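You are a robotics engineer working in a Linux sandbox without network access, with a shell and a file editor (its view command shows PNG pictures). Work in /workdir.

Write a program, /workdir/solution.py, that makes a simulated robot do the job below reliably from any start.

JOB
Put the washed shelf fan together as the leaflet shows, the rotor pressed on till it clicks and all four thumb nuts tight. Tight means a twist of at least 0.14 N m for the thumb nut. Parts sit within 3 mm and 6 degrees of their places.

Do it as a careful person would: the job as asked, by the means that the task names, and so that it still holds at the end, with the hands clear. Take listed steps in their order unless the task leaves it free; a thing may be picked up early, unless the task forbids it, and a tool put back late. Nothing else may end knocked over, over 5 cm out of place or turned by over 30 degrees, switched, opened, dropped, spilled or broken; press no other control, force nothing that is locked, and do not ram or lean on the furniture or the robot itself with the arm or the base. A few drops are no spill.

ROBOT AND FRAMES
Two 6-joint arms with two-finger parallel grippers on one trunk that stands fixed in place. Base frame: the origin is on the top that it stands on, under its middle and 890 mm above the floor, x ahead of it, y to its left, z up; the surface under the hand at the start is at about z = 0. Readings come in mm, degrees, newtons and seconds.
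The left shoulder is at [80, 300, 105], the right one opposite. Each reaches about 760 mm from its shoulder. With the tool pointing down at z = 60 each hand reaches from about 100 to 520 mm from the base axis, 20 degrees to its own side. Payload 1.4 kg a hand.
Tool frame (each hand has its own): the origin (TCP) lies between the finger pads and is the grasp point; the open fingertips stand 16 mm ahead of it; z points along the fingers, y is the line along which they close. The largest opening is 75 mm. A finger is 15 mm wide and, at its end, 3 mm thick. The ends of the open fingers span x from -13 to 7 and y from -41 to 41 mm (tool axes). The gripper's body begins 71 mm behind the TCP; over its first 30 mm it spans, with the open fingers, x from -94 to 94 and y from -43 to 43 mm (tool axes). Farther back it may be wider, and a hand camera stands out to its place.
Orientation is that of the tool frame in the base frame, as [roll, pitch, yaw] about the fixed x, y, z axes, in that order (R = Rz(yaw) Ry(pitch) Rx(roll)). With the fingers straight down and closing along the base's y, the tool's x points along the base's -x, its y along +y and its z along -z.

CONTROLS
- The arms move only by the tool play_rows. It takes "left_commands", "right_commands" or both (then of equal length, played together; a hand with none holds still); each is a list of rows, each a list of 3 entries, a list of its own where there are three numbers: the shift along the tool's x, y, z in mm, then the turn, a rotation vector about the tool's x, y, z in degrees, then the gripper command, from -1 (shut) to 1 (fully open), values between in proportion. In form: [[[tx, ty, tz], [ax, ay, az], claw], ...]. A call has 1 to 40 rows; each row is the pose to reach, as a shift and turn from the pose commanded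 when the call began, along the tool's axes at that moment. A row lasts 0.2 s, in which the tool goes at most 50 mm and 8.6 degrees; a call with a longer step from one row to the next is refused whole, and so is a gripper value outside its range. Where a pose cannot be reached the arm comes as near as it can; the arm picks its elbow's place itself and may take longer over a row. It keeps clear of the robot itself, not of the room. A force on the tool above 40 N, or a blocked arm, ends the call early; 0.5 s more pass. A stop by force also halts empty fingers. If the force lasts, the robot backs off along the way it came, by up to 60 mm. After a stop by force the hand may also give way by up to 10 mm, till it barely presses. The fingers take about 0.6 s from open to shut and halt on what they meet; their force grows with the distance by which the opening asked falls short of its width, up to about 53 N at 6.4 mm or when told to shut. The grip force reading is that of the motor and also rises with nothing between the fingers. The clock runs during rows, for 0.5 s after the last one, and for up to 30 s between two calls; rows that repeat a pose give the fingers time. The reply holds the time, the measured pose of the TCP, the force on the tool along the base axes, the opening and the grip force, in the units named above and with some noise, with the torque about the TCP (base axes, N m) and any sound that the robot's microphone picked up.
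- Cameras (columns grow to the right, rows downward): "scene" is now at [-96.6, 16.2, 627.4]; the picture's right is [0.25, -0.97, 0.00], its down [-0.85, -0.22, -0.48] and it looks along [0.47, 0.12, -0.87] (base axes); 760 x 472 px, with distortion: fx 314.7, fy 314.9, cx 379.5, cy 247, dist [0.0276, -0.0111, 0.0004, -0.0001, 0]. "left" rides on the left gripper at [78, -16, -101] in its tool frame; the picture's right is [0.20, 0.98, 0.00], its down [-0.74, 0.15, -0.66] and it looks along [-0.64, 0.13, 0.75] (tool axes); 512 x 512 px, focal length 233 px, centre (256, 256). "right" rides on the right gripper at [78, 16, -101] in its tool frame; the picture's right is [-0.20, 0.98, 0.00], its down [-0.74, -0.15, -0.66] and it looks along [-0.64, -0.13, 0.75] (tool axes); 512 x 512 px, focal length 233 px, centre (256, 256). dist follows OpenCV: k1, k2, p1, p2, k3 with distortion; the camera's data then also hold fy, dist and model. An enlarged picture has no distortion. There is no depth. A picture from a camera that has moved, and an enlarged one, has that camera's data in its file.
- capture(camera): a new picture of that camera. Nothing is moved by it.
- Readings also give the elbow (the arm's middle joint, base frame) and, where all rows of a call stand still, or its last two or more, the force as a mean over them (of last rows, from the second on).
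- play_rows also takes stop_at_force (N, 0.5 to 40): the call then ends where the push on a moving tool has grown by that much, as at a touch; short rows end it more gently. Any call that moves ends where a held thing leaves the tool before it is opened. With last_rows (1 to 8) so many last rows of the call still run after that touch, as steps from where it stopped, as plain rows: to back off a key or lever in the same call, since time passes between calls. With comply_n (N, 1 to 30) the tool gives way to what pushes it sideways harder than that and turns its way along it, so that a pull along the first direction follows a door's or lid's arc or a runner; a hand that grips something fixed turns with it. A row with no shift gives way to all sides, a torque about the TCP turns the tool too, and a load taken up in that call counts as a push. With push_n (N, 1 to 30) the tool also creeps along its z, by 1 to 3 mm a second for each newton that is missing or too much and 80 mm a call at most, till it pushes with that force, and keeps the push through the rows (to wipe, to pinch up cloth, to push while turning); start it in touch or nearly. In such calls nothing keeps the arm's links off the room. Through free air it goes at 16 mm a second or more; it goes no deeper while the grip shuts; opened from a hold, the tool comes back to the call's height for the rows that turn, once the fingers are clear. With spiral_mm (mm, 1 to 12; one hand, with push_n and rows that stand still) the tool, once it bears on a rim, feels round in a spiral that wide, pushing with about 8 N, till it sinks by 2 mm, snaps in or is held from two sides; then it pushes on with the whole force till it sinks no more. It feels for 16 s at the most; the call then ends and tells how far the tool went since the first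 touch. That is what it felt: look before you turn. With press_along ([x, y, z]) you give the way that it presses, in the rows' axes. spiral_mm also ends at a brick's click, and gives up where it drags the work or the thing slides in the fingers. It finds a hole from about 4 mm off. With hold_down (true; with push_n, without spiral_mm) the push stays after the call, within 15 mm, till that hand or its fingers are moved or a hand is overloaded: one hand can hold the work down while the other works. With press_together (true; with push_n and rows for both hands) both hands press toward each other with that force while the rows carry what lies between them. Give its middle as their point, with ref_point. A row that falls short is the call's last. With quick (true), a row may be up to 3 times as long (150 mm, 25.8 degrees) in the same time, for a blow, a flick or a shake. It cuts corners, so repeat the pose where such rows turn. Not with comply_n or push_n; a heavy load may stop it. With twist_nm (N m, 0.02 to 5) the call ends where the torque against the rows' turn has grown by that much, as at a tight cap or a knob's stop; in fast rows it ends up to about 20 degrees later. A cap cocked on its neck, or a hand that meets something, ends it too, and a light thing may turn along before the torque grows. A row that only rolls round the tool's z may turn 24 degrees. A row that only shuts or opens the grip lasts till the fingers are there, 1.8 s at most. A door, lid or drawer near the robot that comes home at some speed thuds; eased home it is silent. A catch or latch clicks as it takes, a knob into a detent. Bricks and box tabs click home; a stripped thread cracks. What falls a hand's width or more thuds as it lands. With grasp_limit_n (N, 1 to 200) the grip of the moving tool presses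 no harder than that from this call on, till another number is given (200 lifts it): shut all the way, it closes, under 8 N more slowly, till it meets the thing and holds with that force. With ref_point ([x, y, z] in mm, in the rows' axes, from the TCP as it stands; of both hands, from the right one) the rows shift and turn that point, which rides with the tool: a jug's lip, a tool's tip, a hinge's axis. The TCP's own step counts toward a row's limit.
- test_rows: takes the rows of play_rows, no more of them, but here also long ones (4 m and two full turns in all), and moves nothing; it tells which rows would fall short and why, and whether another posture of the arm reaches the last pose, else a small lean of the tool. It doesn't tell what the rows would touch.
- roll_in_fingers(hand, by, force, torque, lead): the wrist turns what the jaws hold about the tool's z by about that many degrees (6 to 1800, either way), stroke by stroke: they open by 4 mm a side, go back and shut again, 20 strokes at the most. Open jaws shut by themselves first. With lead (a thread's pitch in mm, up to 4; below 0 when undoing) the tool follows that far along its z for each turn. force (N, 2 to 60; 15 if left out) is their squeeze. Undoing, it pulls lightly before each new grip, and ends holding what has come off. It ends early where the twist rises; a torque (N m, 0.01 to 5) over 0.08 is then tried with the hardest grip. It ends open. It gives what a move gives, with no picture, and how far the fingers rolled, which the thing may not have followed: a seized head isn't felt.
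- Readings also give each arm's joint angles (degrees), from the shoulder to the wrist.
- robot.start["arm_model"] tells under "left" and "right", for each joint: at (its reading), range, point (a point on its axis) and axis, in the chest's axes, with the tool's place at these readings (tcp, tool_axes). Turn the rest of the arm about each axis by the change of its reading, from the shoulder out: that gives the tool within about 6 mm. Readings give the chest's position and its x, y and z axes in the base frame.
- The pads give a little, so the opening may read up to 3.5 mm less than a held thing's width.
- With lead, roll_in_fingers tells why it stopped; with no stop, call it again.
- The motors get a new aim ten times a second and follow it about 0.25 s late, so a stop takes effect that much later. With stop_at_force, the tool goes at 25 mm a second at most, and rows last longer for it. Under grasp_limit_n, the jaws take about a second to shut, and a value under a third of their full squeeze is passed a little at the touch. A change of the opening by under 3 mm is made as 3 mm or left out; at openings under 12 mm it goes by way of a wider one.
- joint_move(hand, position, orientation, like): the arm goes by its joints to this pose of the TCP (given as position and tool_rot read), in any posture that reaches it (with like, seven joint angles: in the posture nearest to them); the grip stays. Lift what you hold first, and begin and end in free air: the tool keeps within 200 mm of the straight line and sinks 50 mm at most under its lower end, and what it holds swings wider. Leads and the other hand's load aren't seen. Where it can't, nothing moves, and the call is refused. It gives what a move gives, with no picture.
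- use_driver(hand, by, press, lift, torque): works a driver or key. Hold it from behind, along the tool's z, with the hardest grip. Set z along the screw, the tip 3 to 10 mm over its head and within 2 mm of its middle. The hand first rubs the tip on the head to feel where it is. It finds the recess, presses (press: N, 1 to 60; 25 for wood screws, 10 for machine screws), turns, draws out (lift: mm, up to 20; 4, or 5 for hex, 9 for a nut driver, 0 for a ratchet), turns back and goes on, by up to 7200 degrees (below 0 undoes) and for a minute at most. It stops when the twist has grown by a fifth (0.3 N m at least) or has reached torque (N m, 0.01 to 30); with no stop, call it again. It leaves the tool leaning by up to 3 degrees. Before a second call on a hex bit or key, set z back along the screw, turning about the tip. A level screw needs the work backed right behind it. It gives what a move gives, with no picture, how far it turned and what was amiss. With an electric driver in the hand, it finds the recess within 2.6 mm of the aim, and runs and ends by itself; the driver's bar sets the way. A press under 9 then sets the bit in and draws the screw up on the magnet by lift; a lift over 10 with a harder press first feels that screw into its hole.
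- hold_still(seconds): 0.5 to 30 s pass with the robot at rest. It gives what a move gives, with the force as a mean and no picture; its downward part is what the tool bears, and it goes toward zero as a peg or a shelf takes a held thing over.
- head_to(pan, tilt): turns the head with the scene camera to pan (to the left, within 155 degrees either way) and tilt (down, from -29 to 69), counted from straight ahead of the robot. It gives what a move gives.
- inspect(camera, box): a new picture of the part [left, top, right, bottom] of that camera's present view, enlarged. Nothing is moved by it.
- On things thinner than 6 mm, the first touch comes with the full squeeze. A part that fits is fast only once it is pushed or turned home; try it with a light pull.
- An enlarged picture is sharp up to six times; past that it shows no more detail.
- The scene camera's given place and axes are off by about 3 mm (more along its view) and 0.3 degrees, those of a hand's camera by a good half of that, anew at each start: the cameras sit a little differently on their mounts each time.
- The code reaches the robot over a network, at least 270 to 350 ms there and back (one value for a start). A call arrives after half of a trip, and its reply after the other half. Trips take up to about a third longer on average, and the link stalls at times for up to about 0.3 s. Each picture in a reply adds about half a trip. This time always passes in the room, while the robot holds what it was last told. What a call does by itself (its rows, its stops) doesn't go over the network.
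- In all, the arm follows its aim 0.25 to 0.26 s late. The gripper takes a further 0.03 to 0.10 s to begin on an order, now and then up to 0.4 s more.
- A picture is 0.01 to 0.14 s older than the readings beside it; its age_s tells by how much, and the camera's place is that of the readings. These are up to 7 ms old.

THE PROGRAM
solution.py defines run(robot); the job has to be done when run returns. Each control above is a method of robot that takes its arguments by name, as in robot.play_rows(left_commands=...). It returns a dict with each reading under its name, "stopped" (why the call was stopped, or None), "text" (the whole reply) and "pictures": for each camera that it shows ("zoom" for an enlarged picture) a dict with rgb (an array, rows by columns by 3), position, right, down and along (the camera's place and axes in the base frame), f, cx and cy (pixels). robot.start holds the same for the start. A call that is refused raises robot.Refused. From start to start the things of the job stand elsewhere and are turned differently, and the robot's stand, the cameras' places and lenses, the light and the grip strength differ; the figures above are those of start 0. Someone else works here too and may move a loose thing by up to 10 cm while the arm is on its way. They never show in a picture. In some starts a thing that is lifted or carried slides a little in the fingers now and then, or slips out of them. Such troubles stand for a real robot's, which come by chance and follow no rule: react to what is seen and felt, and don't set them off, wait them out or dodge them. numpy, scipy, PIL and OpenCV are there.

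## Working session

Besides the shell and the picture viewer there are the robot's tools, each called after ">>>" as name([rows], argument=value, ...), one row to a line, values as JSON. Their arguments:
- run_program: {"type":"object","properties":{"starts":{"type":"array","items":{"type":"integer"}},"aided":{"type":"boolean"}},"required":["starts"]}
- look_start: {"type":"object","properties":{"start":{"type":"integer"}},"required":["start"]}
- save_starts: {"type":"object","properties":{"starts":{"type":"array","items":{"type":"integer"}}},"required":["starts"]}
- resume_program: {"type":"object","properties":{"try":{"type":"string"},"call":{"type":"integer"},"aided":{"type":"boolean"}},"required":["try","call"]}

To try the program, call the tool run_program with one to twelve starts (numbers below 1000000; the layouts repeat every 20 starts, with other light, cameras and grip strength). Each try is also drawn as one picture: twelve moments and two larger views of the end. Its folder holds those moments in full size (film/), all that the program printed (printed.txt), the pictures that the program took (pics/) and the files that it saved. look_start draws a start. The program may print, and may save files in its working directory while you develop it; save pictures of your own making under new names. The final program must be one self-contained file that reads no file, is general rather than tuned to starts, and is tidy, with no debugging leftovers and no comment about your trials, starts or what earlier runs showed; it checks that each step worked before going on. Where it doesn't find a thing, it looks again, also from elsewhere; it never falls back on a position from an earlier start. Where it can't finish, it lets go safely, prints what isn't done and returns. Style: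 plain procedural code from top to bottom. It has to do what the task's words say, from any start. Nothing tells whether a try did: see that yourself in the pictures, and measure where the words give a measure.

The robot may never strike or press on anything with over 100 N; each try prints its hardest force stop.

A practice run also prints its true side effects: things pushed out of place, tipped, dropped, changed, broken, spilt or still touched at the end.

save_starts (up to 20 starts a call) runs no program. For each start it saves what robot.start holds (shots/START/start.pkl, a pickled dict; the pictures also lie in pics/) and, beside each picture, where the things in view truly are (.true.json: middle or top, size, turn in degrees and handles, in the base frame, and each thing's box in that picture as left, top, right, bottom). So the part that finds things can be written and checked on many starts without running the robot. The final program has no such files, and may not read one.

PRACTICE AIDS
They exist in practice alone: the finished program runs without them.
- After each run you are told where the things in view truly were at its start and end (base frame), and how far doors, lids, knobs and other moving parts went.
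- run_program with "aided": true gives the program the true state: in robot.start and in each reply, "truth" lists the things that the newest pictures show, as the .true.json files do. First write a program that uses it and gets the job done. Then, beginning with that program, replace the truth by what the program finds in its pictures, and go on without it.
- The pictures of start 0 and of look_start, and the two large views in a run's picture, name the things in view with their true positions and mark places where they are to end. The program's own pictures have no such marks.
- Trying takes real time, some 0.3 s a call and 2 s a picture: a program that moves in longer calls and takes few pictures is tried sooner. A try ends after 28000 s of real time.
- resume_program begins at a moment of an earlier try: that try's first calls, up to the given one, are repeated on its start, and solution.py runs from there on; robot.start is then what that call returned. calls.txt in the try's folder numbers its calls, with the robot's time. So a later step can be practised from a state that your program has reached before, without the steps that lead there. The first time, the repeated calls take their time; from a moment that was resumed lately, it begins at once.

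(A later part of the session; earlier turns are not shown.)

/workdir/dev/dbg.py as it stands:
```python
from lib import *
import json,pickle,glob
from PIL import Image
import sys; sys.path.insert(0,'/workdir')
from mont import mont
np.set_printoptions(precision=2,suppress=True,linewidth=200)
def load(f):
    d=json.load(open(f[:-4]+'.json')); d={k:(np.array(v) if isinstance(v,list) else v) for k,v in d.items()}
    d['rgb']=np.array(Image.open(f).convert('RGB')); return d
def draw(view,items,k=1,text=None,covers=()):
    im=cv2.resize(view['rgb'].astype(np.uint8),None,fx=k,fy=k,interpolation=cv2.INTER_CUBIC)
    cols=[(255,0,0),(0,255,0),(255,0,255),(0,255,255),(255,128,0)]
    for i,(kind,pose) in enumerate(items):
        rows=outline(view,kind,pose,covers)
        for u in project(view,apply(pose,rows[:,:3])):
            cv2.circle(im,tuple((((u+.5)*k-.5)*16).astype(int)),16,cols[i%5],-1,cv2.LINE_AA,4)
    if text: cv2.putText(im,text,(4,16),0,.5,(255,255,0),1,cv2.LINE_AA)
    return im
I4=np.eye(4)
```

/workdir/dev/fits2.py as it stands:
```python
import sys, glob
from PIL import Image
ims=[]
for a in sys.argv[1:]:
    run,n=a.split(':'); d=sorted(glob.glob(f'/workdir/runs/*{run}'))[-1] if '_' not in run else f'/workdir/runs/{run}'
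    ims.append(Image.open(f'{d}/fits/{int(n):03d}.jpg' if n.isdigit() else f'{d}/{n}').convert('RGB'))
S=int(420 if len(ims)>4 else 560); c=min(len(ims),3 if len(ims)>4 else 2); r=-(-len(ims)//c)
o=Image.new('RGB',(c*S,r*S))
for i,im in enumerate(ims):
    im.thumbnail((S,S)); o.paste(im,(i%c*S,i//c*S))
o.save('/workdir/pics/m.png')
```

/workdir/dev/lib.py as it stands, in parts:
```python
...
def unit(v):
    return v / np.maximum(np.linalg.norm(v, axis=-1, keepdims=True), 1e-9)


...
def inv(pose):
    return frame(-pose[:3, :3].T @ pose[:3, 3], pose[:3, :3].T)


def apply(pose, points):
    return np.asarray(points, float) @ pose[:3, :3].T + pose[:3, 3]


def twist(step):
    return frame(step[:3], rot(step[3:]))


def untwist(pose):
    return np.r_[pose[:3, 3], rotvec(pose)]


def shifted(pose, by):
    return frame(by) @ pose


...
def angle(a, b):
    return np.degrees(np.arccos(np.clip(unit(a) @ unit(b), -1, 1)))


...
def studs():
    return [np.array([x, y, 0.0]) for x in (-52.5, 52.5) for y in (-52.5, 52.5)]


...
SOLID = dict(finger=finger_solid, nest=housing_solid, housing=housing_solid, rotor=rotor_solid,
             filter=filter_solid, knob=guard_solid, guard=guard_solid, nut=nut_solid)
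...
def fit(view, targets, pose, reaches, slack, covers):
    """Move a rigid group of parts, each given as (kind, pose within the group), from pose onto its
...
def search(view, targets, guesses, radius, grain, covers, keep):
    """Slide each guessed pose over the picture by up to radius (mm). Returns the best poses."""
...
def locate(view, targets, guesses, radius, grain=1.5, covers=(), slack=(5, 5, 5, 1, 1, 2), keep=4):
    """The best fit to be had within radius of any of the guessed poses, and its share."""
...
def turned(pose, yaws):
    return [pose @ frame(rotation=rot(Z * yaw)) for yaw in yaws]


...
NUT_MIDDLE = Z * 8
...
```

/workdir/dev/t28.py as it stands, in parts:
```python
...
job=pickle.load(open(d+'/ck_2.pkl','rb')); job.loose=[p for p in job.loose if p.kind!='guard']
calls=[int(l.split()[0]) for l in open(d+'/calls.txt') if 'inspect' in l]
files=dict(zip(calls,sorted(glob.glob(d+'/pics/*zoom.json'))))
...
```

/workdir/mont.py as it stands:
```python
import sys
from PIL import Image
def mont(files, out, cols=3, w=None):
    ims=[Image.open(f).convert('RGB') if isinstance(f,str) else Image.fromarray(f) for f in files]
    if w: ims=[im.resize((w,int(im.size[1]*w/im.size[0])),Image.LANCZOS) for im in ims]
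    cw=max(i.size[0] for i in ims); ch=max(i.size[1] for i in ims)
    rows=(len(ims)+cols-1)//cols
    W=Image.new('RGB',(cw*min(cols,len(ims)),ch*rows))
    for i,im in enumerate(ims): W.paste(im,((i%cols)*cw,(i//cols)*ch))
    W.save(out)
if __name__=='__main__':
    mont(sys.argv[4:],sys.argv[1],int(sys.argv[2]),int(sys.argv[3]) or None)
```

View /workdir/pics/m.png

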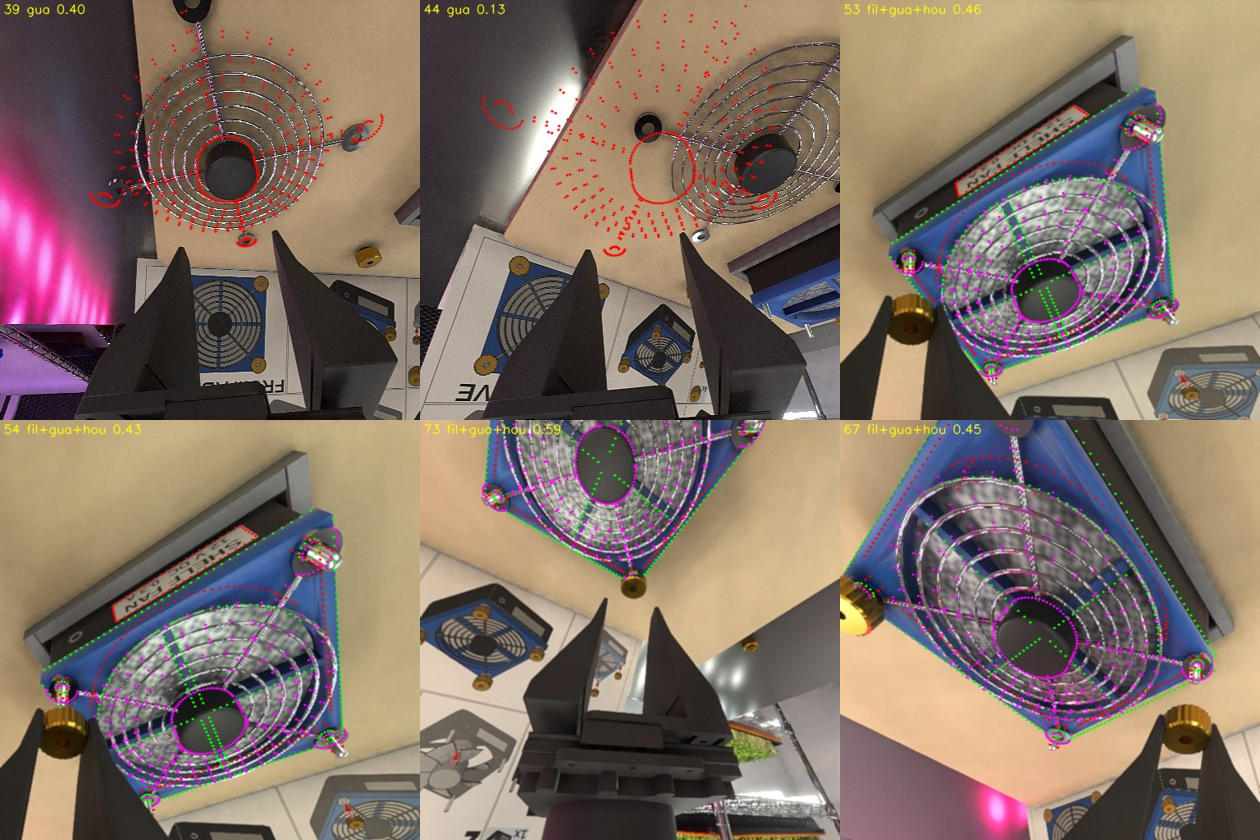

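```bash
cd /workdir/dev; cat p2*.py p3*.py; cat devlog.py; cat t27.py
```

```text
# ---------------------------------------------------------------- the parts' shapes
# A part's frame has its origin in the middle of its underside, z up. An edge point is a row of:
# place, tangent, outward direction, tone (how the inside differs from the outside), and the
# normals of the two faces that meet there.

ANY, DARK, LIGHT, BLUE, BRASS = range(5)
BOARD = np.array([160, 260])
BOARD_TOP = 12.0


def edge_rows(places, tangents, face_a, face_b, tone, outward=None):
    face_a, face_b = np.asarray(face_a, float), np.asarray(face_b, float)
    outward = face_a + face_b if outward is None else outward
    columns = np.broadcast_arrays(places, tangents, outward, face_a, face_b)
    return np.column_stack(list(columns) + [np.full(len(places), tone)])


def line(a, b, face_a, face_b, tone, step=3.0, outward=None):
    a, b = np.asarray(a, float), np.asarray(b, float)
    count = max(2, int(np.linalg.norm(b - a) / step))
    along = (np.arange(count) + 0.5)[:, None] / count
    return edge_rows(a + along * (b - a), unit(b - a), face_a, face_b, tone, outward)


def rim(centre, radius, up, tone, step=3.0, hole=False):
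    """The edge between a cylinder's wall and its top (up = 1) or bottom (up = -1)."""
    turns = np.linspace(0, 2 * np.pi, max(12, int(2 * np.pi * radius / step)), endpoint=False)
    radial = np.column_stack([np.cos(turns), np.sin(turns), 0 * turns])
    return edge_rows(np.asarray(centre) + radius * radial, np.cross(Z, radial),
                     -radial if hole else radial, up * Z, tone)


def ring(centre, radius, tone, step):
    """A level circle that shows all round."""
    rows = rim(centre, radius, 1, tone, step)
    return edge_rows(rows[:, :3], rows[:, 3:6], Z, -Z, tone, rows[:, 9:12])


def flanks(centre, radius, top, eye, tone, step=1.5):
    """The two outlines of an upright cylinder as seen from eye."""
    centre = np.asarray(centre, float)
    toward = eye - centre
    spread = np.degrees(np.arccos(min(1.0, radius / max(np.hypot(*toward[:2]), 1e-6))))
    rows = []
    for side in (-1, 1):
        out = polar(1, heading(toward) + side * spread)
        foot = centre + radius * out
        rows.append(line(foot, [foot[0], foot[1], top], unit(toward), -unit(toward), tone, step, out))
    return np.vstack(rows)


def repeated(rows, count):
    rows = np.vstack(rows)
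    copies = []
    for k in range(count):
        copy = rows.copy()
        copy[:, :15] = (rows[:, :15].reshape(-1, 3) @ rot(Z * 360 * k / count).T).reshape(-1, 15)
        copies.append(copy)
    return np.vstack(copies)


def studs():
    return [np.array([x, y, 0.0]) for x in (-52.5, 52.5) for y in (-52.5, 52.5)]


def nest_edges(eye):
    return repeated([line([68.9, -68.9, z], [68.9, 68.9, z], X, face, BLUE, 4) for z, face in ((12, Z), (0, -Z))], 4)


def housing_edges(eye):
    label = [line([-60, -18.1, z], [-60, 42.1, z], -X, X, LIGHT, 3, out) for z, out in ((14.9, -Z), (33.9, Z))]
    label += [line([-60, y, 14.9], [-60, y, 33.9], -X, X, LIGHT, 3, out) for y, out in ((-18.1, -Y), (42.1, Y))]
    sides = repeated([line([60, -48, 38], [60, 48, 38], X, Z, DARK)], 4)
    bore = [rim(Z * 38, 56.9, 1, DARK, hole=True), rim(Z * 0, 56.9, -1, DARK, hole=True)]
    motor = [rim(Z * 4.5, 21, 1, DARK), rim(Z * 0, 21, -1, DARK)]
    return np.vstack([sides] + bore + motor + label + [flanks(stud + Z * 39, 2.5, 61, eye, ANY, 3) for stud in studs()])


def housing_solid(p):
    square, radius, z = np.abs(p[..., :2]).max(-1), np.hypot(p[..., 0], p[..., 1]), p[..., 2]
    return (((square < 60) & (radius > 56.5) & (z < 38)) | ((square > 60) & (square < 68.5) & (z < 12))
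            | ((radius < 15) & (z < 22)))


def board_solid(p):
    return (np.abs(p[..., :2]) < BOARD).all(-1) & (p[..., 2] < -3) & (p[..., 2] > -BOARD_TOP)


def rotor_edges(eye):
    corners = [polar(*corner) for corner in ((22, 5.3, 19.5), (36.8, 10.6, 19.5), (54, 17.3, 19.5), (54, 0, 11.9),
                                             (54, -17.2, 4.4), (36.8, -24.3, 4.4), (22, -29.9, 4.4))]
    middle = np.mean(corners, axis=0)
    vane = [line(a, b, Z, -Z, ANY, 3, unit((a + b) / 2 - middle)) for a, b in zip(corners, corners[1:])]
    return np.vstack([repeated(vane, 7), rim(Z * 29.3, 21, 1, ANY, 2), flanks(Z * 20, 21, 29, eye, ANY)])


def rotor_solid(p):
    return (np.hypot(p[..., 0], p[..., 1]) < 21) & (p[..., 2] > 0) & (p[..., 2] < 29.5)


def rotor_sweep(p):
    return rotor_solid(p) | ((np.hypot(p[..., 0], p[..., 1]) < 54) & (p[..., 2] > 6) & (p[..., 2] < 18))


def filter_edges(eye):
    side = [line([59.85, -59.85, z], [59.85, 59.85, z], X, face, BLUE) for z, face in ((10.8, Z), (0, -Z))]
    bar = [line([4, 2 * way, 10.3], [51, 2 * way, 10.3], way * Y, Z, BLUE) for way in (1, -1)]
    hole = rim([52.5, 52.5, 10.8], 3.25, 1, LIGHT, 1.5, hole=True)
    hole[:, 9:12] = -Z
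    return np.vstack([repeated(side + bar + [hole], 4), rim(Z * 10.8, 53.95, 1, BLUE, hole=True)])


def filter_solid(p):
    return (np.abs(p[..., :2]).max(-1) < 60.3) & (p[..., 2] > 0) & (p[..., 2] < 10.5)


def knob_edges(eye, step=2.5):
    """The guard without its wires, which are too much alike to start a fit from."""
    return np.vstack([repeated([rim([52.5, 52.5, 2], 7.5, 1, ANY, step)], 4), rim(Z * 14.05, 15.8, 1, DARK, step),
                      rim(Z * 1.05, 15.8, -1, DARK, step), flanks(Z * 2, 15.8, 13, eye, DARK, step)])


def guard_edges(eye):
    rows = [knob_edges(eye, 1.5), repeated([rim([52.5, 52.5, 2], 3.2, 1, ANY, 1.2, hole=True)], 4)]
    spokes = repeated([line(polar(18, 45, 1), polar(65, 45, 1), Z, Z, ANY, 5)], 4)
    wires = np.vstack([rim(Z * 3, radius, 1, ANY, 9) for radius in (34.9, 41.7, 48.5, 55.3)] + [spokes])
    toward = unit(eye - wires[:, :3])
    across = unit(np.cross(wires[:, 3:6], toward))
    for side in (-1, 1):
        rows.append(edge_rows(wires[:, :3] + side * 0.74 * across, wires[:, 3:6], toward, -toward, ANY, side * across))
    return np.vstack(rows)


def guard_solid(p):
    return (np.hypot(p[..., 0], p[..., 1]) < 15.5) & (p[..., 2] > 1) & (p[..., 2] < 14)


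def nut_edges(eye):
    rows = [rim(Z * 14.1, 10.46, 1, BRASS, 1.2), rim(Z * 4.9, 10.46, -1, BRASS, 1.2),
            flanks(Z * 5, 10.46, 14, eye, BRASS, 1.2), flanks(Z * 0, 6.05, 4, eye, ANY, 1.2)]
    if eye[2] > 25:
        rows += [ring(Z * 15, 9.53, ANY, 2.0), ring(Z * 15, 2.72, DARK, 0.6)]
    if eye[2] < -10:
        collar = np.vstack([ring(Z * z, 6.05, ANY, 1.0) for z in (0, 4)])
        rows += [ring(Z * 4, 9.53, ANY, 2.0), ring(Z * 0, 3.65, ANY, 0.8), collar[collar[:, 6:9] @ unit(eye) > 0.1]]
    if unit(eye)[2] > -0.7:
        rows.append(rim(Z * 0, 6.05, -1, ANY, 1.2))
    return np.vstack(rows)


def nut_solid(p):
    radius, z = np.hypot(p[..., 0], p[..., 1]), p[..., 2]
    return (z > 0.2) & (z < 14.5) & (radius > 3) & (radius < np.where(z > 4.5, 10.0, 5.7))


FINGER = np.array([[5.96, 17.94, -36.87], [5.78, 7.5, -11.69], [5.69, 2.65, 15.43],
                   [5.05, 0.32, 16.04], [-6.14, 0.18, 15.76], [-29.14, 0.55, -11.93]])


def finger_edges(eye):
    """The finger on the +y side, its pad in the plane y = 0."""
    faces = [(X, Y), (X, Y), (X, Z), (-Y, Z), (-Y, unit(Z * 0.6 - X))]
    return np.vstack([line(a, b, *two, DARK, 1.5) for a, b, two in zip(FINGER, FINGER[1:], faces)])


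def finger_solid(p):
    x, y, back = p[..., 0], p[..., 1], 16 - p[..., 2]
    return ((back > 0) & (back < 80) & (x < 5.8) & (x > -6 - 0.83 * back)
            & (y > 0.3) & (y < np.maximum(2.5 + 0.18 * back, 0.41 * back - 4)))


def fingers(width):
    """Where the two fingers are in the tool's frame; the second is the mirror image of the first."""
    return [("finger", frame(Y * side * width / 2, np.diag([1.0, side, 1.0]))) for side in (1, -1)]


def hand_solid(width, p):
    """What the hand hides from its own camera, with a margin."""
    x, y, back = p[..., 0], np.abs(p[..., 1]) - width / 2, 17 - p[..., 2]
    finger = (x < 7) & (x > -7 - 0.83 * back) & (y > -1) & (y < np.maximum(3.5 + 0.18 * back, 0.41 * back - 3))
    return (back > 0) & (finger | ((back > 68) & (x < 10) & (y < 30)))


EDGES = dict(finger=finger_edges, nest=nest_edges, housing=housing_edges, rotor=rotor_edges,
             filter=filter_edges, knob=knob_edges, guard=guard_edges, nut=nut_edges)
SOLID = dict(finger=finger_solid, nest=housing_solid, housing=housing_solid, rotor=rotor_solid,
             filter=filter_solid, knob=guard_solid, guard=guard_solid, nut=nut_solid)
HIDES = dict(SOLID, rotor=rotor_sweep)

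# ---------------------------------------------------------------- fitting shapes to pictures


def make_view(picture):
    """A picture with its camera's pose, in the form that the fitting works on."""
    axes = np.column_stack([picture["right"], picture["down"], picture["along"]])
    rgb = np.asarray(picture["rgb"], np.float32)
    return dict(rgb=rgb, pose=frame(picture["position"], Rotation.from_matrix(axes).as_matrix()),
                f=picture["f"], centre=np.array([picture["cx"], picture["cy"]]) - 0.5,
                size=np.array(rgb.shape[1::-1]))


def project(view, points):
    local = apply(inv(view["pose"]), points)
    return local[..., :2] / np.maximum(local[..., 2:], 1.0) * view["f"] + view["centre"]


def on_level(view, pixel, z):
    """The point at height z that shows at this pixel."""
    eye = view["pose"][:3, 3]
    ray = view["pose"][:3, :3] @ np.r_[(np.asarray(pixel) - view["centre"]) / view["f"], 1]
    return eye + ray * (z - eye[2]) / min(ray[2], -0.05)


def hidden(points, eye, solid, pose=np.eye(4)):
    reach = np.r_[1.5:12:1.5, 12:170:3.0][:, None]
    return solid(apply(inv(pose), points[:, None] + unit(eye - points)[:, None] * reach)).any(1)


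def outline(view, kind, pose, covers=()):
    """The edge points of a part that show as outlines in this view, in the part's frame."""
    eye = apply(inv(pose), view["pose"][:3, 3])
    rows = EDGES[kind](eye)
    toward = unit(eye - rows[:, :3])
    facing = np.column_stack([np.sum(toward * rows[:, 9:12], 1), np.sum(toward * rows[:, 12:15], 1)])
    rows = rows[(facing.max(1) > 0.03) & (facing.min(1) < 0)]
    pixels = project(view, apply(pose, rows[:, :3]))
    rows = rows[np.all((pixels > 4) & (pixels < view["size"] - 5), 1)]
    points = rows[:, :3] + 0.4 * unit(rows[:, 6:9])
    covered = hidden(points, eye, SOLID[kind])
    for solid, where in covers:
        covered |= hidden(points, eye, solid, inv(pose) @ where)
    return rows[~covered]


def group_outline(view, targets, pose, covers):
    """The outline of several parts, each given as (kind, pose within the group), in the group's frame."""
    rows = []
    for kind, place in targets:
        others = [(SOLID[k], pose @ p) for k, p in targets if k != kind]
        part = outline(view, kind, pose @ place, list(covers) + others)
        part[:, :3] = apply(place, part[:, :3])
        part[:, 3:9] = (part[:, 3:9].reshape(-1, 3) @ place[:3, :3].T).reshape(-1, 6)
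        rows.append(part)
    return np.vstack(rows)


def edge_normals(view, pose, rows):
    """Where edge points fall in the picture, their outward normals there, and pixels per mm."""
    points = apply(pose, rows[:, :3])
    pixels = project(view, points)
    along = unit(project(view, apply(pose, rows[:, :3] + 0.1 * rows[:, 3:6])) - pixels)
    normals = along[:, ::-1] * [1, -1]
    outward = project(view, apply(pose, rows[:, :3] + 0.1 * rows[:, 6:9])) - pixels
    normals *= np.where(np.sum(normals * outward, 1) < 0, -1, 1)[:, None]
    return pixels, normals, view["f"] / np.maximum((points - view["pose"][:3, 3]) @ view["pose"][:3, 2], 20)


def step_strength(inner, outer, tone):
    """How strongly the step from the inner to the outer colour is of the expected kind."""
    level = (inner + outer).mean(-1) / 2 + 60
    lighter = (outer - inner).mean(-1) / level
    warmth = [(c[..., 0] - c[..., 2]) / (c[..., 0] + c[..., 2] + 80) for c in (inner, outer)]
    size = np.linalg.norm(outer - inner, axis=-1) / 1.7 / level + np.abs(warmth[1] - warmth[0])
    agrees = np.select([tone == DARK, tone == LIGHT, tone == BLUE, tone == BRASS],
                       [lighter, -lighter, warmth[1] - warmth[0], warmth[0] - warmth[1]], size)
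    return np.minimum(size, 3 * np.maximum(agrees, 0))


def find_edges(view, pixels, normals, tone, reach):
    """The three best steps across each edge point, as offsets along the normal, with strengths."""
    pitch = max(1.0, reach / 14)
    image = view["rgb"] if pitch < 1.5 else cv2.GaussianBlur(view["rgb"], (0, 0), pitch / 2)
    half = int(reach / pitch) + 3
    offsets = np.arange(-half, half + 1) * pitch
    profile = 0
    for slide in (-1.5, 0, 1.5):
        at = pixels[:, None] + normals[:, None] * offsets[:, None] + (normals[:, None, ::-1] * [1, -1]) * slide * pitch
        at = at.astype(np.float32)
        profile = profile + cv2.remap(image, at[..., 0], at[..., 1], cv2.INTER_LINEAR, borderMode=cv2.BORDER_REPLICATE) / 3
    strength = step_strength(profile[:, :-2], profile[:, 2:], tone[:, None])
    before, here, after = strength[:, :-2], strength[:, 1:-1], strength[:, 2:]
    peaks = np.where((here >= before) & (here > after), here, 0)
    best = np.argsort(-peaks, 1)[:, :3]
    before, here, after, peaks = (np.take_along_axis(v, best, 1) for v in (before, here, after, peaks))
    between = np.clip((before - after) / (2 * (before - 2 * here + after) - 1e-9), -0.5, 0.5)
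    return offsets[2:-2][best] + between * pitch, peaks


def fit(view, targets, pose, reaches, slack, covers):
    """Move a rigid group of parts, each given as (kind, pose within the group), from pose onto its
    outlines. reaches are the search widths in mm, slack is how far the first pose may be off.
    Returns the pose and the share of the outline that was found in place."""
    first, share = pose, 0.0
    stiffness = 1 / np.square(slack)
    for reach in reaches:
        rows = group_outline(view, targets, pose, covers)
        if len(rows) < 15:
            return pose, 0.0
        pixels, normals, scale = edge_normals(view, pose, rows)
        offsets, strengths = find_edges(view, pixels, normals, rows[:, 15], max(2.0, reach * np.median(scale)))
        trust = np.clip((strengths - 0.03) / 0.12, 0, 1) * np.sqrt(strengths / (strengths[:, :1] + 1e-9))
        finest = np.maximum(0.2, 0.5 / scale)
        for shrink in (0.8, 0.6, 0.45, 0.35, 0.25, 0.25):
            now = project(view, apply(pose, rows[:, :3]))
            gaps = (offsets - np.sum((now - pixels) * normals, 1)[:, None]) / scale[:, None]
            width = np.maximum(reach * shrink, finest)
            weights = trust / (1 + (gaps / width[:, None]) ** 2) ** 2
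            choice = weights.argmax(1)[:, None]
            gap, weight = (np.take_along_axis(v, choice, 1)[:, 0] for v in (gaps, weights))
            slopes = np.column_stack([
                np.sum((project(view, apply(pose @ twist(0.01 * e), rows[:, :3])) - now) * normals, 1) / scale / 0.01
                for e in np.eye(6)])
            weight = weight / (2.5 * width) ** 2
            normal = slopes.T @ (slopes * weight[:, None]) + np.diag(stiffness)
            pull = slopes.T @ (weight * gap) - stiffness * untwist(inv(first) @ pose)
            pose = pose @ twist(np.linalg.solve(normal, pull))
        share = float(np.mean(((np.abs(gaps) < 2 * finest[:, None]) * trust).max(1)))
    return pose, share


def edge_maps(view, shrink, tones):
    """For each tone and each of 16 directions, where a reduced picture has such an edge."""
    image = cv2.GaussianBlur(cv2.resize(view["rgb"], None, fx=shrink, fy=shrink, interpolation=cv2.INTER_AREA), (0, 0), 0.6)
    maps = {}
    steps = [[cv2.warpAffine(image, np.float32([[1, 0, s * d[0]], [0, 1, s * d[1]]]), image.shape[1::-1],
                             borderMode=cv2.BORDER_REPLICATE) for s in (1, -1)]
             for d in (polar(1, 22.5 * k) for k in range(16))]
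    plain = [step_strength(*steps[k], np.array(ANY)) for k in range(8)]
    for tone in tones:
        for k in range(16):
            strength = plain[k % 8] if tone == ANY else step_strength(*steps[k], np.array(tone))
            clear = np.maximum(strength - 1.5 * plain[(k + 4) % 8], 0) / (strength + 0.08)
            maps[tone, k] = cv2.dilate(clear.astype(np.float32), np.ones((2, 2)))
    return maps


def search(view, targets, guesses, radius, grain, covers, keep):
    """Slide each guessed pose over the picture by up to radius (mm). Returns the best poses."""
    scale = view["f"] / max(apply(inv(view["pose"]), guesses[0][:3, 3])[2], 30)
    shrink = min(1.0, 1 / (grain * scale))
    span = int(radius * scale * shrink) + 1
    maps, found = None, []
    for pose in guesses:
        rows = group_outline(view, targets, pose, covers)
        if len(rows) < 15:
            continue
        pixels, normals, _ = edge_normals(view, pose, rows)
        if maps is None:
            tones = np.unique(np.vstack([EDGES[kind](Z * 100) for kind, _ in targets])[:, 15]).astype(int)
            maps = {key: np.pad(m, span + 1) for key, m in edge_maps(view, shrink, tones).items()}
        cells = np.round((pixels + 0.5) * shrink).astype(int) + 1
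        bins = np.round(np.degrees(np.arctan2(normals[:, 1], normals[:, 0])) / 22.5).astype(int) % 16
        score = sum(maps[int(tone), k][v:v + 2 * span + 1, u:u + 2 * span + 1]
                    for (u, v), k, tone in zip(cells, bins, rows[:, 15])) / (len(rows) + 20)
        for v, u in np.argwhere((score == cv2.dilate(score, np.ones((7, 7)))) & (score > 0.7 * score.max())):
            pixel = project(view, pose[:3, 3]) + (np.array([u, v]) - span) / shrink
            found.append((score[v, u], frame(on_level(view, pixel, pose[2, 3]), pose[:3, :3])))
    return [pose for _, pose in sorted(found, key=lambda item: -item[0])[:keep]]


def rough_shapes(targets):
    """The shapes to start a fit with. The housing has play in its nest, so the nest only helps to find it."""
    nest = [("nest", place) for kind, place in targets if kind == "housing"]
    return [("knob" if kind == "guard" else kind, place) for kind, place in targets] + nest


def locate(view, targets, guesses, radius, grain=1.5, covers=(), slack=(5, 5, 5, 1, 1, 2), keep=4):
    """The best fit to be had within radius of any of the guessed poses, and its share."""
    rough, eye = rough_shapes(targets), view["pose"][:3, 3]
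    if radius > 0.07 * np.linalg.norm(guesses[0][:3, 3] - eye):
        guesses = [shifted(pose, unit(pose[:3, 3] - eye) * radius * way) for way in (0, -0.4, 0.4) for pose in guesses]
    fits = []
    for pose in search(view, rough, guesses, radius, 1.8 * grain, covers, keep):
        pose = fit(view, rough, pose, np.minimum(grain * np.array([7, 5, 3.5, 2.5]), radius), np.multiply(slack, 3), covers)[0]
        fits.append(fit(view, targets, pose, grain * np.array([2.5, 1.8, 1.2, 0.8, 0.5]), slack, covers))
    return max(fits, key=lambda item: item[1], default=(guesses[0], 0.0))

"""wraps lib.locate / robot calls to keep overlays and a compact log"""
import lib, numpy as np, os, cv2, pickle, time
from dbg import draw
from PIL import Image
np.set_printoptions(precision=1,suppress=True,linewidth=220)
LOG=open('log.txt','a'); NOW=[0,0.]; JOB=[None]; SPY=[None]
def dbg(*a):
    print(f'{NOW[0]:4d} {NOW[1]:6.1f}',*a,file=LOG,flush=True)
    if a and a[0]=='DONE' and JOB[0] is not None: ckpt(JOB[0],SPY[0],str(len(JOB[0].done)))
lib.dbg=dbg
N=[0]; _locate=lib.locate
def locate(view,targets,guesses,radius,grain=1.5,covers=(),*a,**k):
    pose,share=_locate(view,targets,guesses,radius,grain,covers,*a,**k)
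    N[0]+=1; os.makedirs('fits',exist_ok=True)
    name='+'.join(sorted({t[0][:3] for t in targets}))
    d=lib.untwist(lib.inv(guesses[len(guesses)//2])@pose)
    Image.fromarray(draw(view,[(t,pose@p) for t,p in targets],text=f'{N[0]} {name} {share:.2f}',covers=covers)).save(f'fits/{N[0]:03d}.jpg',quality=85)
    dbg(f'      fit {N[0]} {name} {share:.2f}',d)
    pickle.dump(dict(call=NOW[0],view={k:v for k,v in view.items() if k not in('rgb','last')},args=(targets,guesses,radius,grain,covers)+a,kw=k,pose=pose,share=share),open(f'fits/{N[0]:03d}.pkl','wb'))
    return pose,share
lib.locate=locate
_step=lib.do_step
def do_step(job,*a): JOB[0]=job; return _step(job,*a)
lib.do_step=do_step
class Spy:
    def __init__(s,r): s.r=r; s.start=r.start; s.Refused=r.Refused; s.n=0; SPY[0]=s
    def __getattr__(s,name):
        f=getattr(s.r,name)
        def g(**k):
            out=f(**k); s.n+=1; NOW[:]=s.n,out.get('clock',NOW[1]) or NOW[1]
            known=('stops so far','stopped in row','clock','left_','right_','chest','head pan','left joints allow','right joints allow')
            extra=[l for l in out['text'].split('\n') if not l.startswith(known) and 'times; it has' not in l and l!='taken']
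            if extra or (out['stopped'] and 'torque grew' not in out['stopped']): dbg(f'   [{name}]',out['stopped'],extra)
            return out
        return g

def ckpt(job,robot,name):
    for a in job.arms: a.robot=None
    job.robot=None
    open(f'ck_{name}.pkl','wb').write(pickle.dumps(job)); 
    for a in job.arms: a.robot=robot
    job.robot=robot
    print('CKPT',name,'call',robot.n,file=LOG,flush=True)
def restore(run,name,robot):
    import glob
    job=pickle.load(open(glob.glob(f'/workdir/runs/{run}*/ck_{name}.pkl')[0],'rb'))
    for a in job.arms: a.robot=robot
    job.robot=robot
    return job
from data import *
from multiprocessing import Pool
import time,sys
cv2.setNumThreads(1)
np.set_printoptions(precision=2,suppress=True,linewidth=200)
E=[e for e in events() if e.kind=='anchor']
def covers_of(e,T):
    return [(partial(hand_solid,19),T),(partial(hand_solid,33),T)]+[(HIDES[k],e.job.housing@p) for k,p in e.done if k in('rotor','nut')]+[(nut_solid,T@frame(PINCH+Z*8,rot(Y*180)))]
EE=[e for e in E if e.share>.5 and e.start!='61'][::4]+[e for e in E if e.share<=.5 and e.start in('68','70','65')][:14]
def one(i):
    e=EE[i]; v,T,q=e.load(); cov=covers_of(e,T); rng=np.random.default_rng(i)
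    off=np.array(re.search(r'\[(.*)\]',e.line)[1].split(),float)
    tg=fan_shapes([(k,frame(Z*SEAT[k])) for k in('filter','guard') if k[:3] in e.name])
    res=[locate(v,tg,[e.job.housing@twist(off)],8,covers=cov)+(0,)] if e.share>.5 else [locate(v,tg,[e.job.housing],40,covers=cov)+(0,)]; P=res[0][0]
    tips=np.array(studs())+Z*64
    for sp,sr,rad in ((2,.4,10),(6,1,28),(10,2,40)):
        G=P@twist(np.clip(rng.normal(size=6),-2,2)*np.repeat([sp,sr],3))
        t0=time.time(); res.append(locate(v,tg,[G],rad,covers=cov)+(time.time()-t0,))
    B,sb,_=max(res,key=lambda r:r[1])
    return [(np.linalg.norm(apply(Q,tips)-apply(B,tips),axis=1).mean(),s,t,sb) for Q,s,t in res]
if __name__=='__main__':
    R=np.array(Pool(2).map(one,range(len(EE))))
    for nm in ('hou+nes','fil+hou+nes','fil+gua+hou+nes'):
      m=np.array([e.name==nm for e in EE]); print(nm,'best share',np.percentile(R[m,0,3],[0,10,50]))
      for k in range(4):
        ok=R[:,k,0]<1.2
        print('  ok %d/%d'%((ok&m).sum(),m.sum()),'err 50/90 ',np.percentile(R[m,k,0],[50,90]),'t %.1f'%R[m,k,2].mean(),'bad',[(EE[j].start,EE[j].n,round(R[j,k,0].item(),1),round(R[j,k,1].item(),2),round(R[j,k,3].item(),2)) for j in np.flatnonzero(~ok&m)][:8])
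    print(R[-14:,0,1])
```

```bash
cd /workdir/dev; cat > t32.py <<'E'
"""anchors and nut heights from the pkls of logged runs"""
from dbg import *
import glob,re,json,sys,lib
from multiprocessing import Pool
cv2.setNumThreads(1)
np.set_printoptions(precision=2,suppress=True,linewidth=200)
def pics(run):
    out=[]
    for f in sorted(glob.glob(run+'/pics/*_zoom.json')):
        j=json.load(open(f)); out.append((f[:-5]+'.png',j))
    return out
CACHE={}
def load_fit(run,n):
    d=pickle.load(open(f'{run}/fits/{n:03d}.pkl','rb'))
    if run not in CACHE:
        calls=[l.split() for l in open(run+'/calls.txt')]
        insp=[int(c[0]) for c in calls if c[3]=='inspect']
        CACHE[run]=dict(zip(insp,sorted(glob.glob(run+'/pics/*_zoom.png'),key=lambda f:int(f.split('/')[-1].split('_')[0]))))
    d['view']['rgb']=np.asarray(Image.open(CACHE[run][d['call']]).convert('RGB'),np.float32)
    return d
def seen_cases():
    out=[]
    for f in sorted(glob.glob('/workdir/runs/02[79]_start*/log.txt')):
        L=open(f).read().splitlines(); stroked=False
        for i,l in enumerate(L):
            if ' stroke ' in l: stroked=True
            m=re.search(r'seen nut ([\d.]+) \[(.*?)\] \[(.*?)\] ([\d.]+)',l)
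            if m and float(m[1])>0.5:
                if stroked: out.append((f[:-8],int(re.search(r'fit (\d+)',L[i-1])[1]),float(m[3].split()[2])))
                stroked=False
    return out
def one(c):
    run,n,h=c
    a,b=load_fit(run,n-1),load_fit(run,n)
    tg,_,_,_,cov=a['args'][:5]
    nut=a['view']['pose']@inv(b['view']['pose'])@b['pose']
    mid=apply(nut,NUT_MIDDLE); res=[]
    R=1.5*np.array([2.5,1.8,1.2,.8,.5]); S=(5,5,5,1,1,2)
    def rep(P,s): 
        m=apply(inv(P),mid); res.extend([m[2]-8,s,angle(P[:3,2],nut[:3,2])])
    rep(a['pose'],a['share'])
    for sub in (['guard'],['filter'],['housing','filter']):
        t=[x for x in tg if x[0] in sub]; c2=list(cov)+[(SOLID[k],a['pose']@p) for k,p in tg if k not in sub]
        rep(*fit(a['view'],t,a['pose'],R,S,c2))
    return res
if __name__=='__main__':
    C=seen_cases(); R=np.array(Pool(2).map(one,C))
    for k,nm in enumerate(('all','guard','filter','hou+fil')):
        print(nm,'h',np.percentile(R[:,3*k],[0,5,50,95,100]),'share',np.percentile(R[:,3*k+1],[0,5,50]),'tilt',np.percentile(R[:,3*k+2],[50,95]))
    for c,r in zip(C,R):
        if r[0]>53.7: print(c[0][-8:],c[1],r)
E
time python t32.py
```

```text
all h [50.04 50.88 51.91 54.43 54.71] share [0.47 0.55 0.64] tilt [0.99 2.1 ]
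guard h [50.58 50.92 51.53 52.3  52.72] share [0.67 0.71 0.78] tilt [0.9  1.76]
filter h [50.9  51.58 52.37 53.51 53.68] share [0.57 0.63 0.74] tilt [0.72 1.56]
hou+fil h [50.38 51.32 52.43 53.94 54.18] share [0.58 0.62 0.74] tilt [0.76 1.63]
start102 74 [54.56  0.59  1.77 51.68  0.8   0.24 53.64  0.68  0.84 54.16  0.64  1.28]
start102 78 [54.52  0.58  1.8  51.38  0.78  0.17 53.46  0.69  0.89 54.    0.64  1.18]
start102 82 [54.57  0.61  2.01 51.53  0.78  0.45 53.49  0.68  0.99 54.02  0.66  1.33]
start102 88 [54.38  0.6   2.19 51.33  0.8   0.76 53.22  0.68  1.29 53.86  0.64  1.73]
start102 92 [54.38  0.6   2.12 51.36  0.79  0.64 53.4   0.69  1.22 53.81  0.67  1.53]
start102 96 [54.71  0.59  1.75 51.7   0.79  0.3  53.67  0.68  0.78 54.18  0.66  1.25]
start102 100 [54.56  0.6   1.37 52.24  0.68  0.44 53.41  0.72  0.35 54.11  0.67  0.83]
start111 84 [54.    0.6   1.38 51.77  0.79  0.09 53.51  0.63  0.62 53.96  0.6   1.18]
start111 88 [53.97  0.6   1.08 51.69  0.78  0.24 53.5   0.65  0.36 53.83  0.61  0.76]
start119 72 [54.42  0.63  1.24 51.55  0.81  0.55 53.58  0.79  0.27 53.48  0.81  0.18]
start119 78 [54.14  0.65  1.2  51.36  0.84  0.6  53.43  0.8   0.45 53.21  0.82  0.31]
start119 84 [54.21  0.66  1.25 51.35  0.85  0.76 53.31  0.81  0.58 53.18  0.82  0.61]
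start119 88 [54.43  0.64  1.03 51.42  0.82  0.88 53.68  0.8   0.5  53.27  0.82  0.41]
start119 92 [54.43  0.66  1.02 51.32  0.83  0.75 53.51  0.82  0.4  53.29  0.85  0.31]
start119 96 [54.17  0.66  0.86 51.05  0.84  0.8  53.12  0.81  0.11 53.01  0.81  0.15]
real	0m10.208s
user	0m18.612s
sys	0m0.318s
```

```bash
cd /workdir/dev; cat > t33.py <<'E'
from t32 import *
R5=1.5*np.array([2.5,1.8,1.2,.8,.5]); S=(5,5,5,1,1,2)
def refine(a,P,R=R5):
    tg,_,_,_,cov=a['args'][:5]
    return fit(a['view'],[x for x in tg if x[0]=='guard'],P,R,S,cov)
def one(c):
    run,n,h=c
    a,b=load_fit(run,n-1),load_fit(run,n)
    nut=a['view']['pose']@inv(b['view']['pose'])@b['pose']
    mid=apply(nut,NUT_MIDDLE); res=[]
    for P,s in ((a['pose'],a['share']),refine(a,a['pose']),refine(a,a['pose'],R5[2:])):
        m=apply(inv(P),mid); st=np.sign(m[:2])*52.5
        res.append([np.linalg.norm(m[:2]-st),m[2]-8,s])
    return res
def anchors():
    out=[]
    for f in sorted(glob.glob('/workdir/runs/029_start*/log.txt')):
        L=open(f).read().splitlines(); g=False
        for i,l in enumerate(L):
            g|='DONE guard' in l
            m=re.search(r'fit (\d+) fil\+gua\+hou ([\d.]+)',l)
            if m and g and 'survey' not in L[i+1]: out.append((f[:-8],int(m[1]),float(m[2])))
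    return out
def two(c):
    a=load_fit(*c[:2]); P,s=refine(a,a['pose']); tips=np.array(studs())+Z*64
    rng=np.random.default_rng(c[1]); tg,gs,rad,grain,cov=a['args'][:5]
    d=rng.normal(size=2); G=shifted(a['pose'],np.r_[unit(d)*rng.uniform(15,45),rng.normal()*5])
    W,sw=lib.locate(a['view'],tg,[G],10,covers=cov); W2,sw2=refine(a,W)
    return a['share'],s,np.linalg.norm(apply(P,tips)-apply(a['pose'],tips),axis=1).max(),sw,sw2,np.linalg.norm(apply(W2,tips)-apply(P,tips),axis=1).max()
if __name__=='__main__':
    R=np.array(Pool(2).map(one,seen_cases()))
    for k in range(3): print('xy',np.percentile(R[:,k,0],[50,90,100]),'h',np.percentile(R[:,k,1],[0,5,50,95,100]),'share',R[:,k,2].min())
    A=anchors(); R=np.array(Pool(2).map(two,A)); print(len(A))
    print('all',np.percentile(R[:,0],[0,2,10,50]),'guard',np.percentile(R[:,1],[0,2,10,50]),'moved',np.percentile(R[:,2],[50,90,100]))
    bad=R[:,5]>2; print('wrong',bad.sum(),'all',np.percentile(R[bad,3],[50,90,98,100]),'guard',np.percentile(R[bad,4],[50,90,98,100]))
    print(R[bad][np.argsort(-R[bad,4])[:6]])
    print([(a[0][-3:],a[1],r[:3].round(2)) for a,r in zip(A,R) if r[1]<.62 or r[2]>3.5])
E
time python t33.py
```

```text
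xy [0.83 1.31 1.71] h [50.04 50.88 51.91 54.43 54.71] share 0.4671348035335541
xy [0.83 1.29 1.74] h [50.58 50.92 51.53 52.3  52.72] share 0.6715127825737
xy [0.82 1.27 1.62] h [50.59 50.9  51.61 52.56 54.39] share 0.620657205581665
215
all [0.43 0.46 0.52 0.63] guard [0.67 0.69 0.72 0.77] moved [1.13 3.   4.02]
wrong 163 all [0.25 0.34 0.37 0.39] guard [0.28 0.35 0.41 0.55]
[[ 0.62  0.77  0.32  0.34  0.55  4.48]
 [ 0.72  0.76  0.93  0.39  0.45 14.16]
 [ 0.64  0.76  1.07  0.37  0.41 14.46]
 [ 0.45  0.72  2.3   0.37  0.41  8.24]
 [ 0.62  0.79  0.36  0.35  0.4  10.67]
 [ 0.58  0.8   1.68  0.32  0.39 13.17]]
[('111', 55, array([0.53, 0.78, 4.02])), ('111', 67, array([0.52, 0.76, 3.77]))]
real	0m53.873s
user	1m44.452s
sys	0m0.843s
```

```bash
cd /workdir/dev; cat > t34.py <<'E'
from t32 import *
a=load_fit('/workdir/runs/029_start109',39)
tg,gs,rad,grain,cov,sl=a['args']
for dz in (0,-10,-20,-30):
    G=[shifted(g,Z*dz) for g in gs]
    P,s=lib.locate(a['view'],tg,G,rad,grain,cov,sl); print(dz,s,P[:3,3]-gs[0][:3,3],untwist(inv(gs[0])@P)[3:])
print(a['view']['pose'][:3,3]-gs[0][:3,3])
import re
# first looks at parts: offsets
O=[]
for f in sorted(glob.glob('/workdir/runs/02[79]_start*/log.txt')):
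    L=open(f).read().splitlines(); want=False
    for i,l in enumerate(L):
        if 'PLAN' in l: want=l.split()[3][:3]
        m=re.search(r'fit (\d+) (\w+) ([\d.]+) \[(.*)\]',l)
        if want and m and m[2]==want:
            O.append((want,float(m[3]),np.array(m[4].split(),float),f[-16:-8],m[1])); want=False
for k in ('rot','fil','gua','nut'):
    D=np.array([o[2] for o in O if o[0]==k and o[1]>.7]); print(k,len(D),'xy',np.percentile(np.hypot(D[:,0],D[:,1]),[50,90,100]),'z',np.percentile(abs(D[:,2]),[50,90,100]),'tilt',np.percentile(np.hypot(D[:,3],D[:,4]),[50,90,100]),[(o[3],o[4],o[1]) for o in O if o[0]==k and o[1]<=.7])
for nm in ('hou','fil+hou'):
    print(nm,np.percentile([float(m) for f in glob.glob('/workdir/runs/02[79]_start*/log.txt') for m in re.findall(r'fit \d+ '+re.escape(nm)+r' ([\d.]+)',open(f).read())],[0,1,5,50]))
E
python t34.py
```

```text
0 0.3952396810054779 [-20.08  -4.5    5.09] [0.84 3.98 1.56]
-10 0.7872846722602844 [-9.63  0.87 -9.16] [0.15 0.32 0.49]
-20 0.727390468120575 [ -8.32   1.64 -10.75] [ 1.65 -1.92 -0.41]
-30 0.0 [  0.   0. -30.] [0. 0. 0.]
[-104.4   -25.62  131.94]
rot 24 xy [ 5.18  9.28 10.73] z [ 4.6   7.54 13.  ] tilt [0.73 1.16 1.8 ] [('_start80', '22', 0.11), ('_start97', '22', 0.13)]
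fil 24 xy [ 4.58  9.89 13.33] z [ 3.1   9.07 10.1 ] tilt [0.8  1.24 1.81] []
gua 26 xy [ 4.08 13.64 21.04] z [1.45 4.5  7.5 ] tilt [0.54 0.93 1.17] [('start109', '39', 0.4), ('start109', '44', 0.13)]
nut 97 xy [ 5.1  10.06 28.45] z [ 1.6  5.5 12.1] tilt [0.85 1.5  3.36] [('_start81', '93', 0.57), ('_start81', '100', 0.36), ('_start82', '98', 0.42), ('_start83', '94', 0.0), ('_start86', '88', 0.48), ('_start86', '99', 0.35), ('_start86', '107', 0.51), ('_start86', '114', 0.36), ('_start92', '88', 0.38), ('_start92', '91', 0.65), ('_start92', '98', 0.44), ('_start96', '87', 0.69), ('_start96', '94', 0.36), ('_start96', '101', 0.0), ('_start97', '103', 0.39), ('start100', '74', 0.11), ('start101', '90', 0.58), ('start101', '97', 0.46), ('start104', '74', 0.14), ('start111', '103', 0.7), ('start111', '110', 0.4), ('start111', '118', 0.44)]
hou [0.53 0.59 0.63 0.79]
fil+hou [0.69 0.69 0.7  0.78]
```

```bash
cd /workdir/dev; cat > t35.py <<'E'
from t32 import *
import time
def firsts():
  O=[]
  for f in sorted(glob.glob('/workdir/runs/02[79]_start*/log.txt')):
    L=open(f).read().splitlines(); want=False
    for i,l in enumerate(L):
        if 'PLAN' in l: want=l.split()[3][:3]
        m=re.search(r'fit (\d+) (\w+) ([\d.]+) \[(.*)\]',l)
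        if want and m and m[2]==want:
            if want!='nut' and (float(m[3])>.7): O.append((f[:-8],int(m[1]),want))
            want=False
  return O
def one(c):
    a=load_fit(*c[:2]); tg,gs,rad,grain,cov,sl=a['args']; rng=np.random.default_rng(c[1]); out=[]
    if len(gs)!=3: return [[1,1,1]]*3
    for k in range(3):
        G=a['pose']@twist(np.clip(rng.normal(size=6),-2,2)*[8,8,7,1,1,1.5]); r=[]
        for keep in (4,8,12):
            P,s=lib.locate(a['view'],tg,turned(G,(0,-4,4)),rad,grain,cov,sl,keep)
            r.append(np.linalg.norm(P[:3,3]-a['pose'][:3,3])<2 and s>.53)
        out.append(r)
    return out
if __name__=='__main__':
    a=load_fit('/workdir/runs/029_start109',39); tg,gs,rad,grain,cov,sl=a['args']
    for keep in (4,6,8,12): 
        t=time.time(); print(keep,lib.locate(a['view'],tg,gs,rad,grain,cov,sl,keep)[1],time.time()-t)
    O=firsts(); R=np.array(Pool(2).map(one,O))
    for k in ('rot','fil','gua'):
        m=[o[2]==k for o in O]; print(k,R[m].mean((0,1)),R[m].shape)
E
time python t35.py
```

```text
4 0.3952396810054779 0.32813477516174316
6 0.3952396810054779 0.461108922958374
8 0.8089476823806763 0.6055140495300293
12 0.8089476823806763 0.6648211479187012
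rot [1. 1. 1.] (24, 3, 3)
fil [1. 1. 1.] (24, 3, 3)
gua [0.96 0.99 0.99] (26, 3, 3)
real	3m4.636s
user	5m43.333s
sys	0m0.180s
```

```bash
cd /workdir; sed -n '/CKPT 6/,$p' runs/029_start111/log.txt | grep -v "settle\|stroke False\|fit .* nut" | cut -c1-190 | head -70; python dev/fits2.py start111:104 start111:107 start111:109 start111:110 start111:117 start111:120
```

```text
CKPT 6 call 336
 336  718.9 PLAN nut right 27.1 [148.3  -7.6  15.5] [213.7 -70.7  32.4]
 339  733.0      nut shares [0.7, 0.93, 0.48]
 342  737.4      nut shares [0.63, 0.93, 0.47]
 343  739.6    grasp error [ 0.  -0.1  0.2  0.1  0.1 -0.2]
 346  743.0    held 18.7 [-1.6  0.1 -0.7 -0.  -0.4  0.1]
 348  751.9       touch -4 -0.1 [-0.4  0.6  0.8]
 349  753.3       touch 0 -0.4 [-1.1 -0.2  0.1]
 350  754.7       touch 4 3.4 [-0.2  0.5  3.5]
 353  759.1 PLAN nut left 6.0 [214.5 -70.9  22. ] [204.4  -5.7  32.4]
 356  773.1      nut shares [0.4, 0.42, 0.35]
 356  773.1 MISHAP nut the nut isn't where it was
 360  782.4       fit 113 fil+gua+hou 0.45 [-2.  -7.1  1.6  1.2 -1.4 -0.3]
 360  782.4    anchor left [-2.  -7.1  1.6  1.2 -1.4 -0.3] bias [ 0.  -0.3  0.8 -0.9 -2.   0.8]
 361  782.4    seen nut 0.23 [ 3.9 -1.8 38.4] [ 0.8 -8.4 52.6] 0.5
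 366  791.2      nut shares [0.45, 0.42, 0.9]
 366  791.2    survey [('nut', array([233., -72.,  22.]), 90)]
 366  791.2 PLAN nut right 5.0 [233.2 -72.5  22. ] [213.3 -10.   30.7]
 368  802.5      nut shares [0.44, 0.6, 0.75]
 370  805.2      nut shares [0.42, 0.42, 0.96]
 373  809.9    grasp error [ 1.9  0.4 -1.9  0.1  0.6 -0.7]
 376  813.2    held 18.7 [-0.8 -0.2  2.9  0.8 -3.5  0.3]
 378  821.5       touch -4 -1.5 [ 0.3 -1.1  1.4]
 379  822.9       touch 0 -2.2 [ 0.6 -0.8  1.2]
 380  824.3       touch 4 -0.6 [ 0.8 -0.1  1.9]
 381  825.7       touch 8 3.1 [ 0.3 -0.9  3.6]
 384  830.1 PLAN nut left 0.6 [206.8   0.7  11.5] direct
 387  841.4      nut shares [0.96, 0.57, 0.61]
 389  844.3      nut shares [0.93, 0.57, 0.61]
 391  847.8    grasp error [ 0.2 -0.2  0.2  0.1  0.2  0.2]
 394  851.2    held 18.7 [-1.6  0.   0.3 -0.1 -0.9 -0.1]
 396  855.2       fit 132 fil+gua+hou 0.65 [-4.6  0.9 -0.6 -1.6  1.9 -0.1]
 396  855.2    anchor left [-4.6  0.9 -0.6 -1.6  1.9 -0.1] bias [ 1.2  0.4 -0.6 -0.6  0.7  1.6]
 398  857.7       fit 133 fil+gua+hou 0.68 [-0.1 -0.1  0.3  0.  -0.   0.1]
 398  857.7    anchor left [-0.1 -0.1  0.3  0.  -0.   0.1] bias [ 1.2  0.4 -0.6 -0.6  0.6  1.5]
 403  864.5    gate 64 [0. 0.] [ 0.4 -0.4] 58.0 [ 2.8 -2.   1.1]
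 405  867.0       touch 3 3.3 [ 4.1 -3.1  1.7]
 406  868.2    rests [ 1.9 -1.3  0.3 -0.2 -0.4 -0.1]
 410  875.2       fit 135 fil+gua+hou 0.50 [ 5.2 -1.  -1.2  0.7 -1.7  1.1]
 410  875.2    anchor left [ 5.2 -1.  -1.2  0.7 -1.7  1.1] bias [ 0.6  0.5 -0.8  0.1 -1.2  0.1]
 411  875.2    seen nut 0.92 [-0.2  0.5 57.5] [ 0.4  0.8 56.6] 0.4
 413  882.1    stroke True False 40 [-1.9 -0.2 63.5] [0. 0. 0.] [0.3 0.4 1.2] 0.02 19.1 -0.57
 437  970.4    stroke True False 40 [-1.5  0.3 64. ] [-2.5  1.4  0. ] [-0.2  3.   0.8] 0.18 18.7 -1.43
 440  974.0       fit 137 fil+gua+hou 0.51 [-1.6  0.6  0.   0.1  0.2 -0.8]
 440  974.0    anchor left [-1.6  0.6  0.   0.1  0.2 -0.8] bias [ 0.4  0.6 -1.   0.  -1.1  0.7]
 441  974.0    seen nut 0.89 [-0.2  0.4 53.3] [ 0.3  0.7 52.4] 1.2
 441  974.0 DONE nut
CKPT 7 call 441
```

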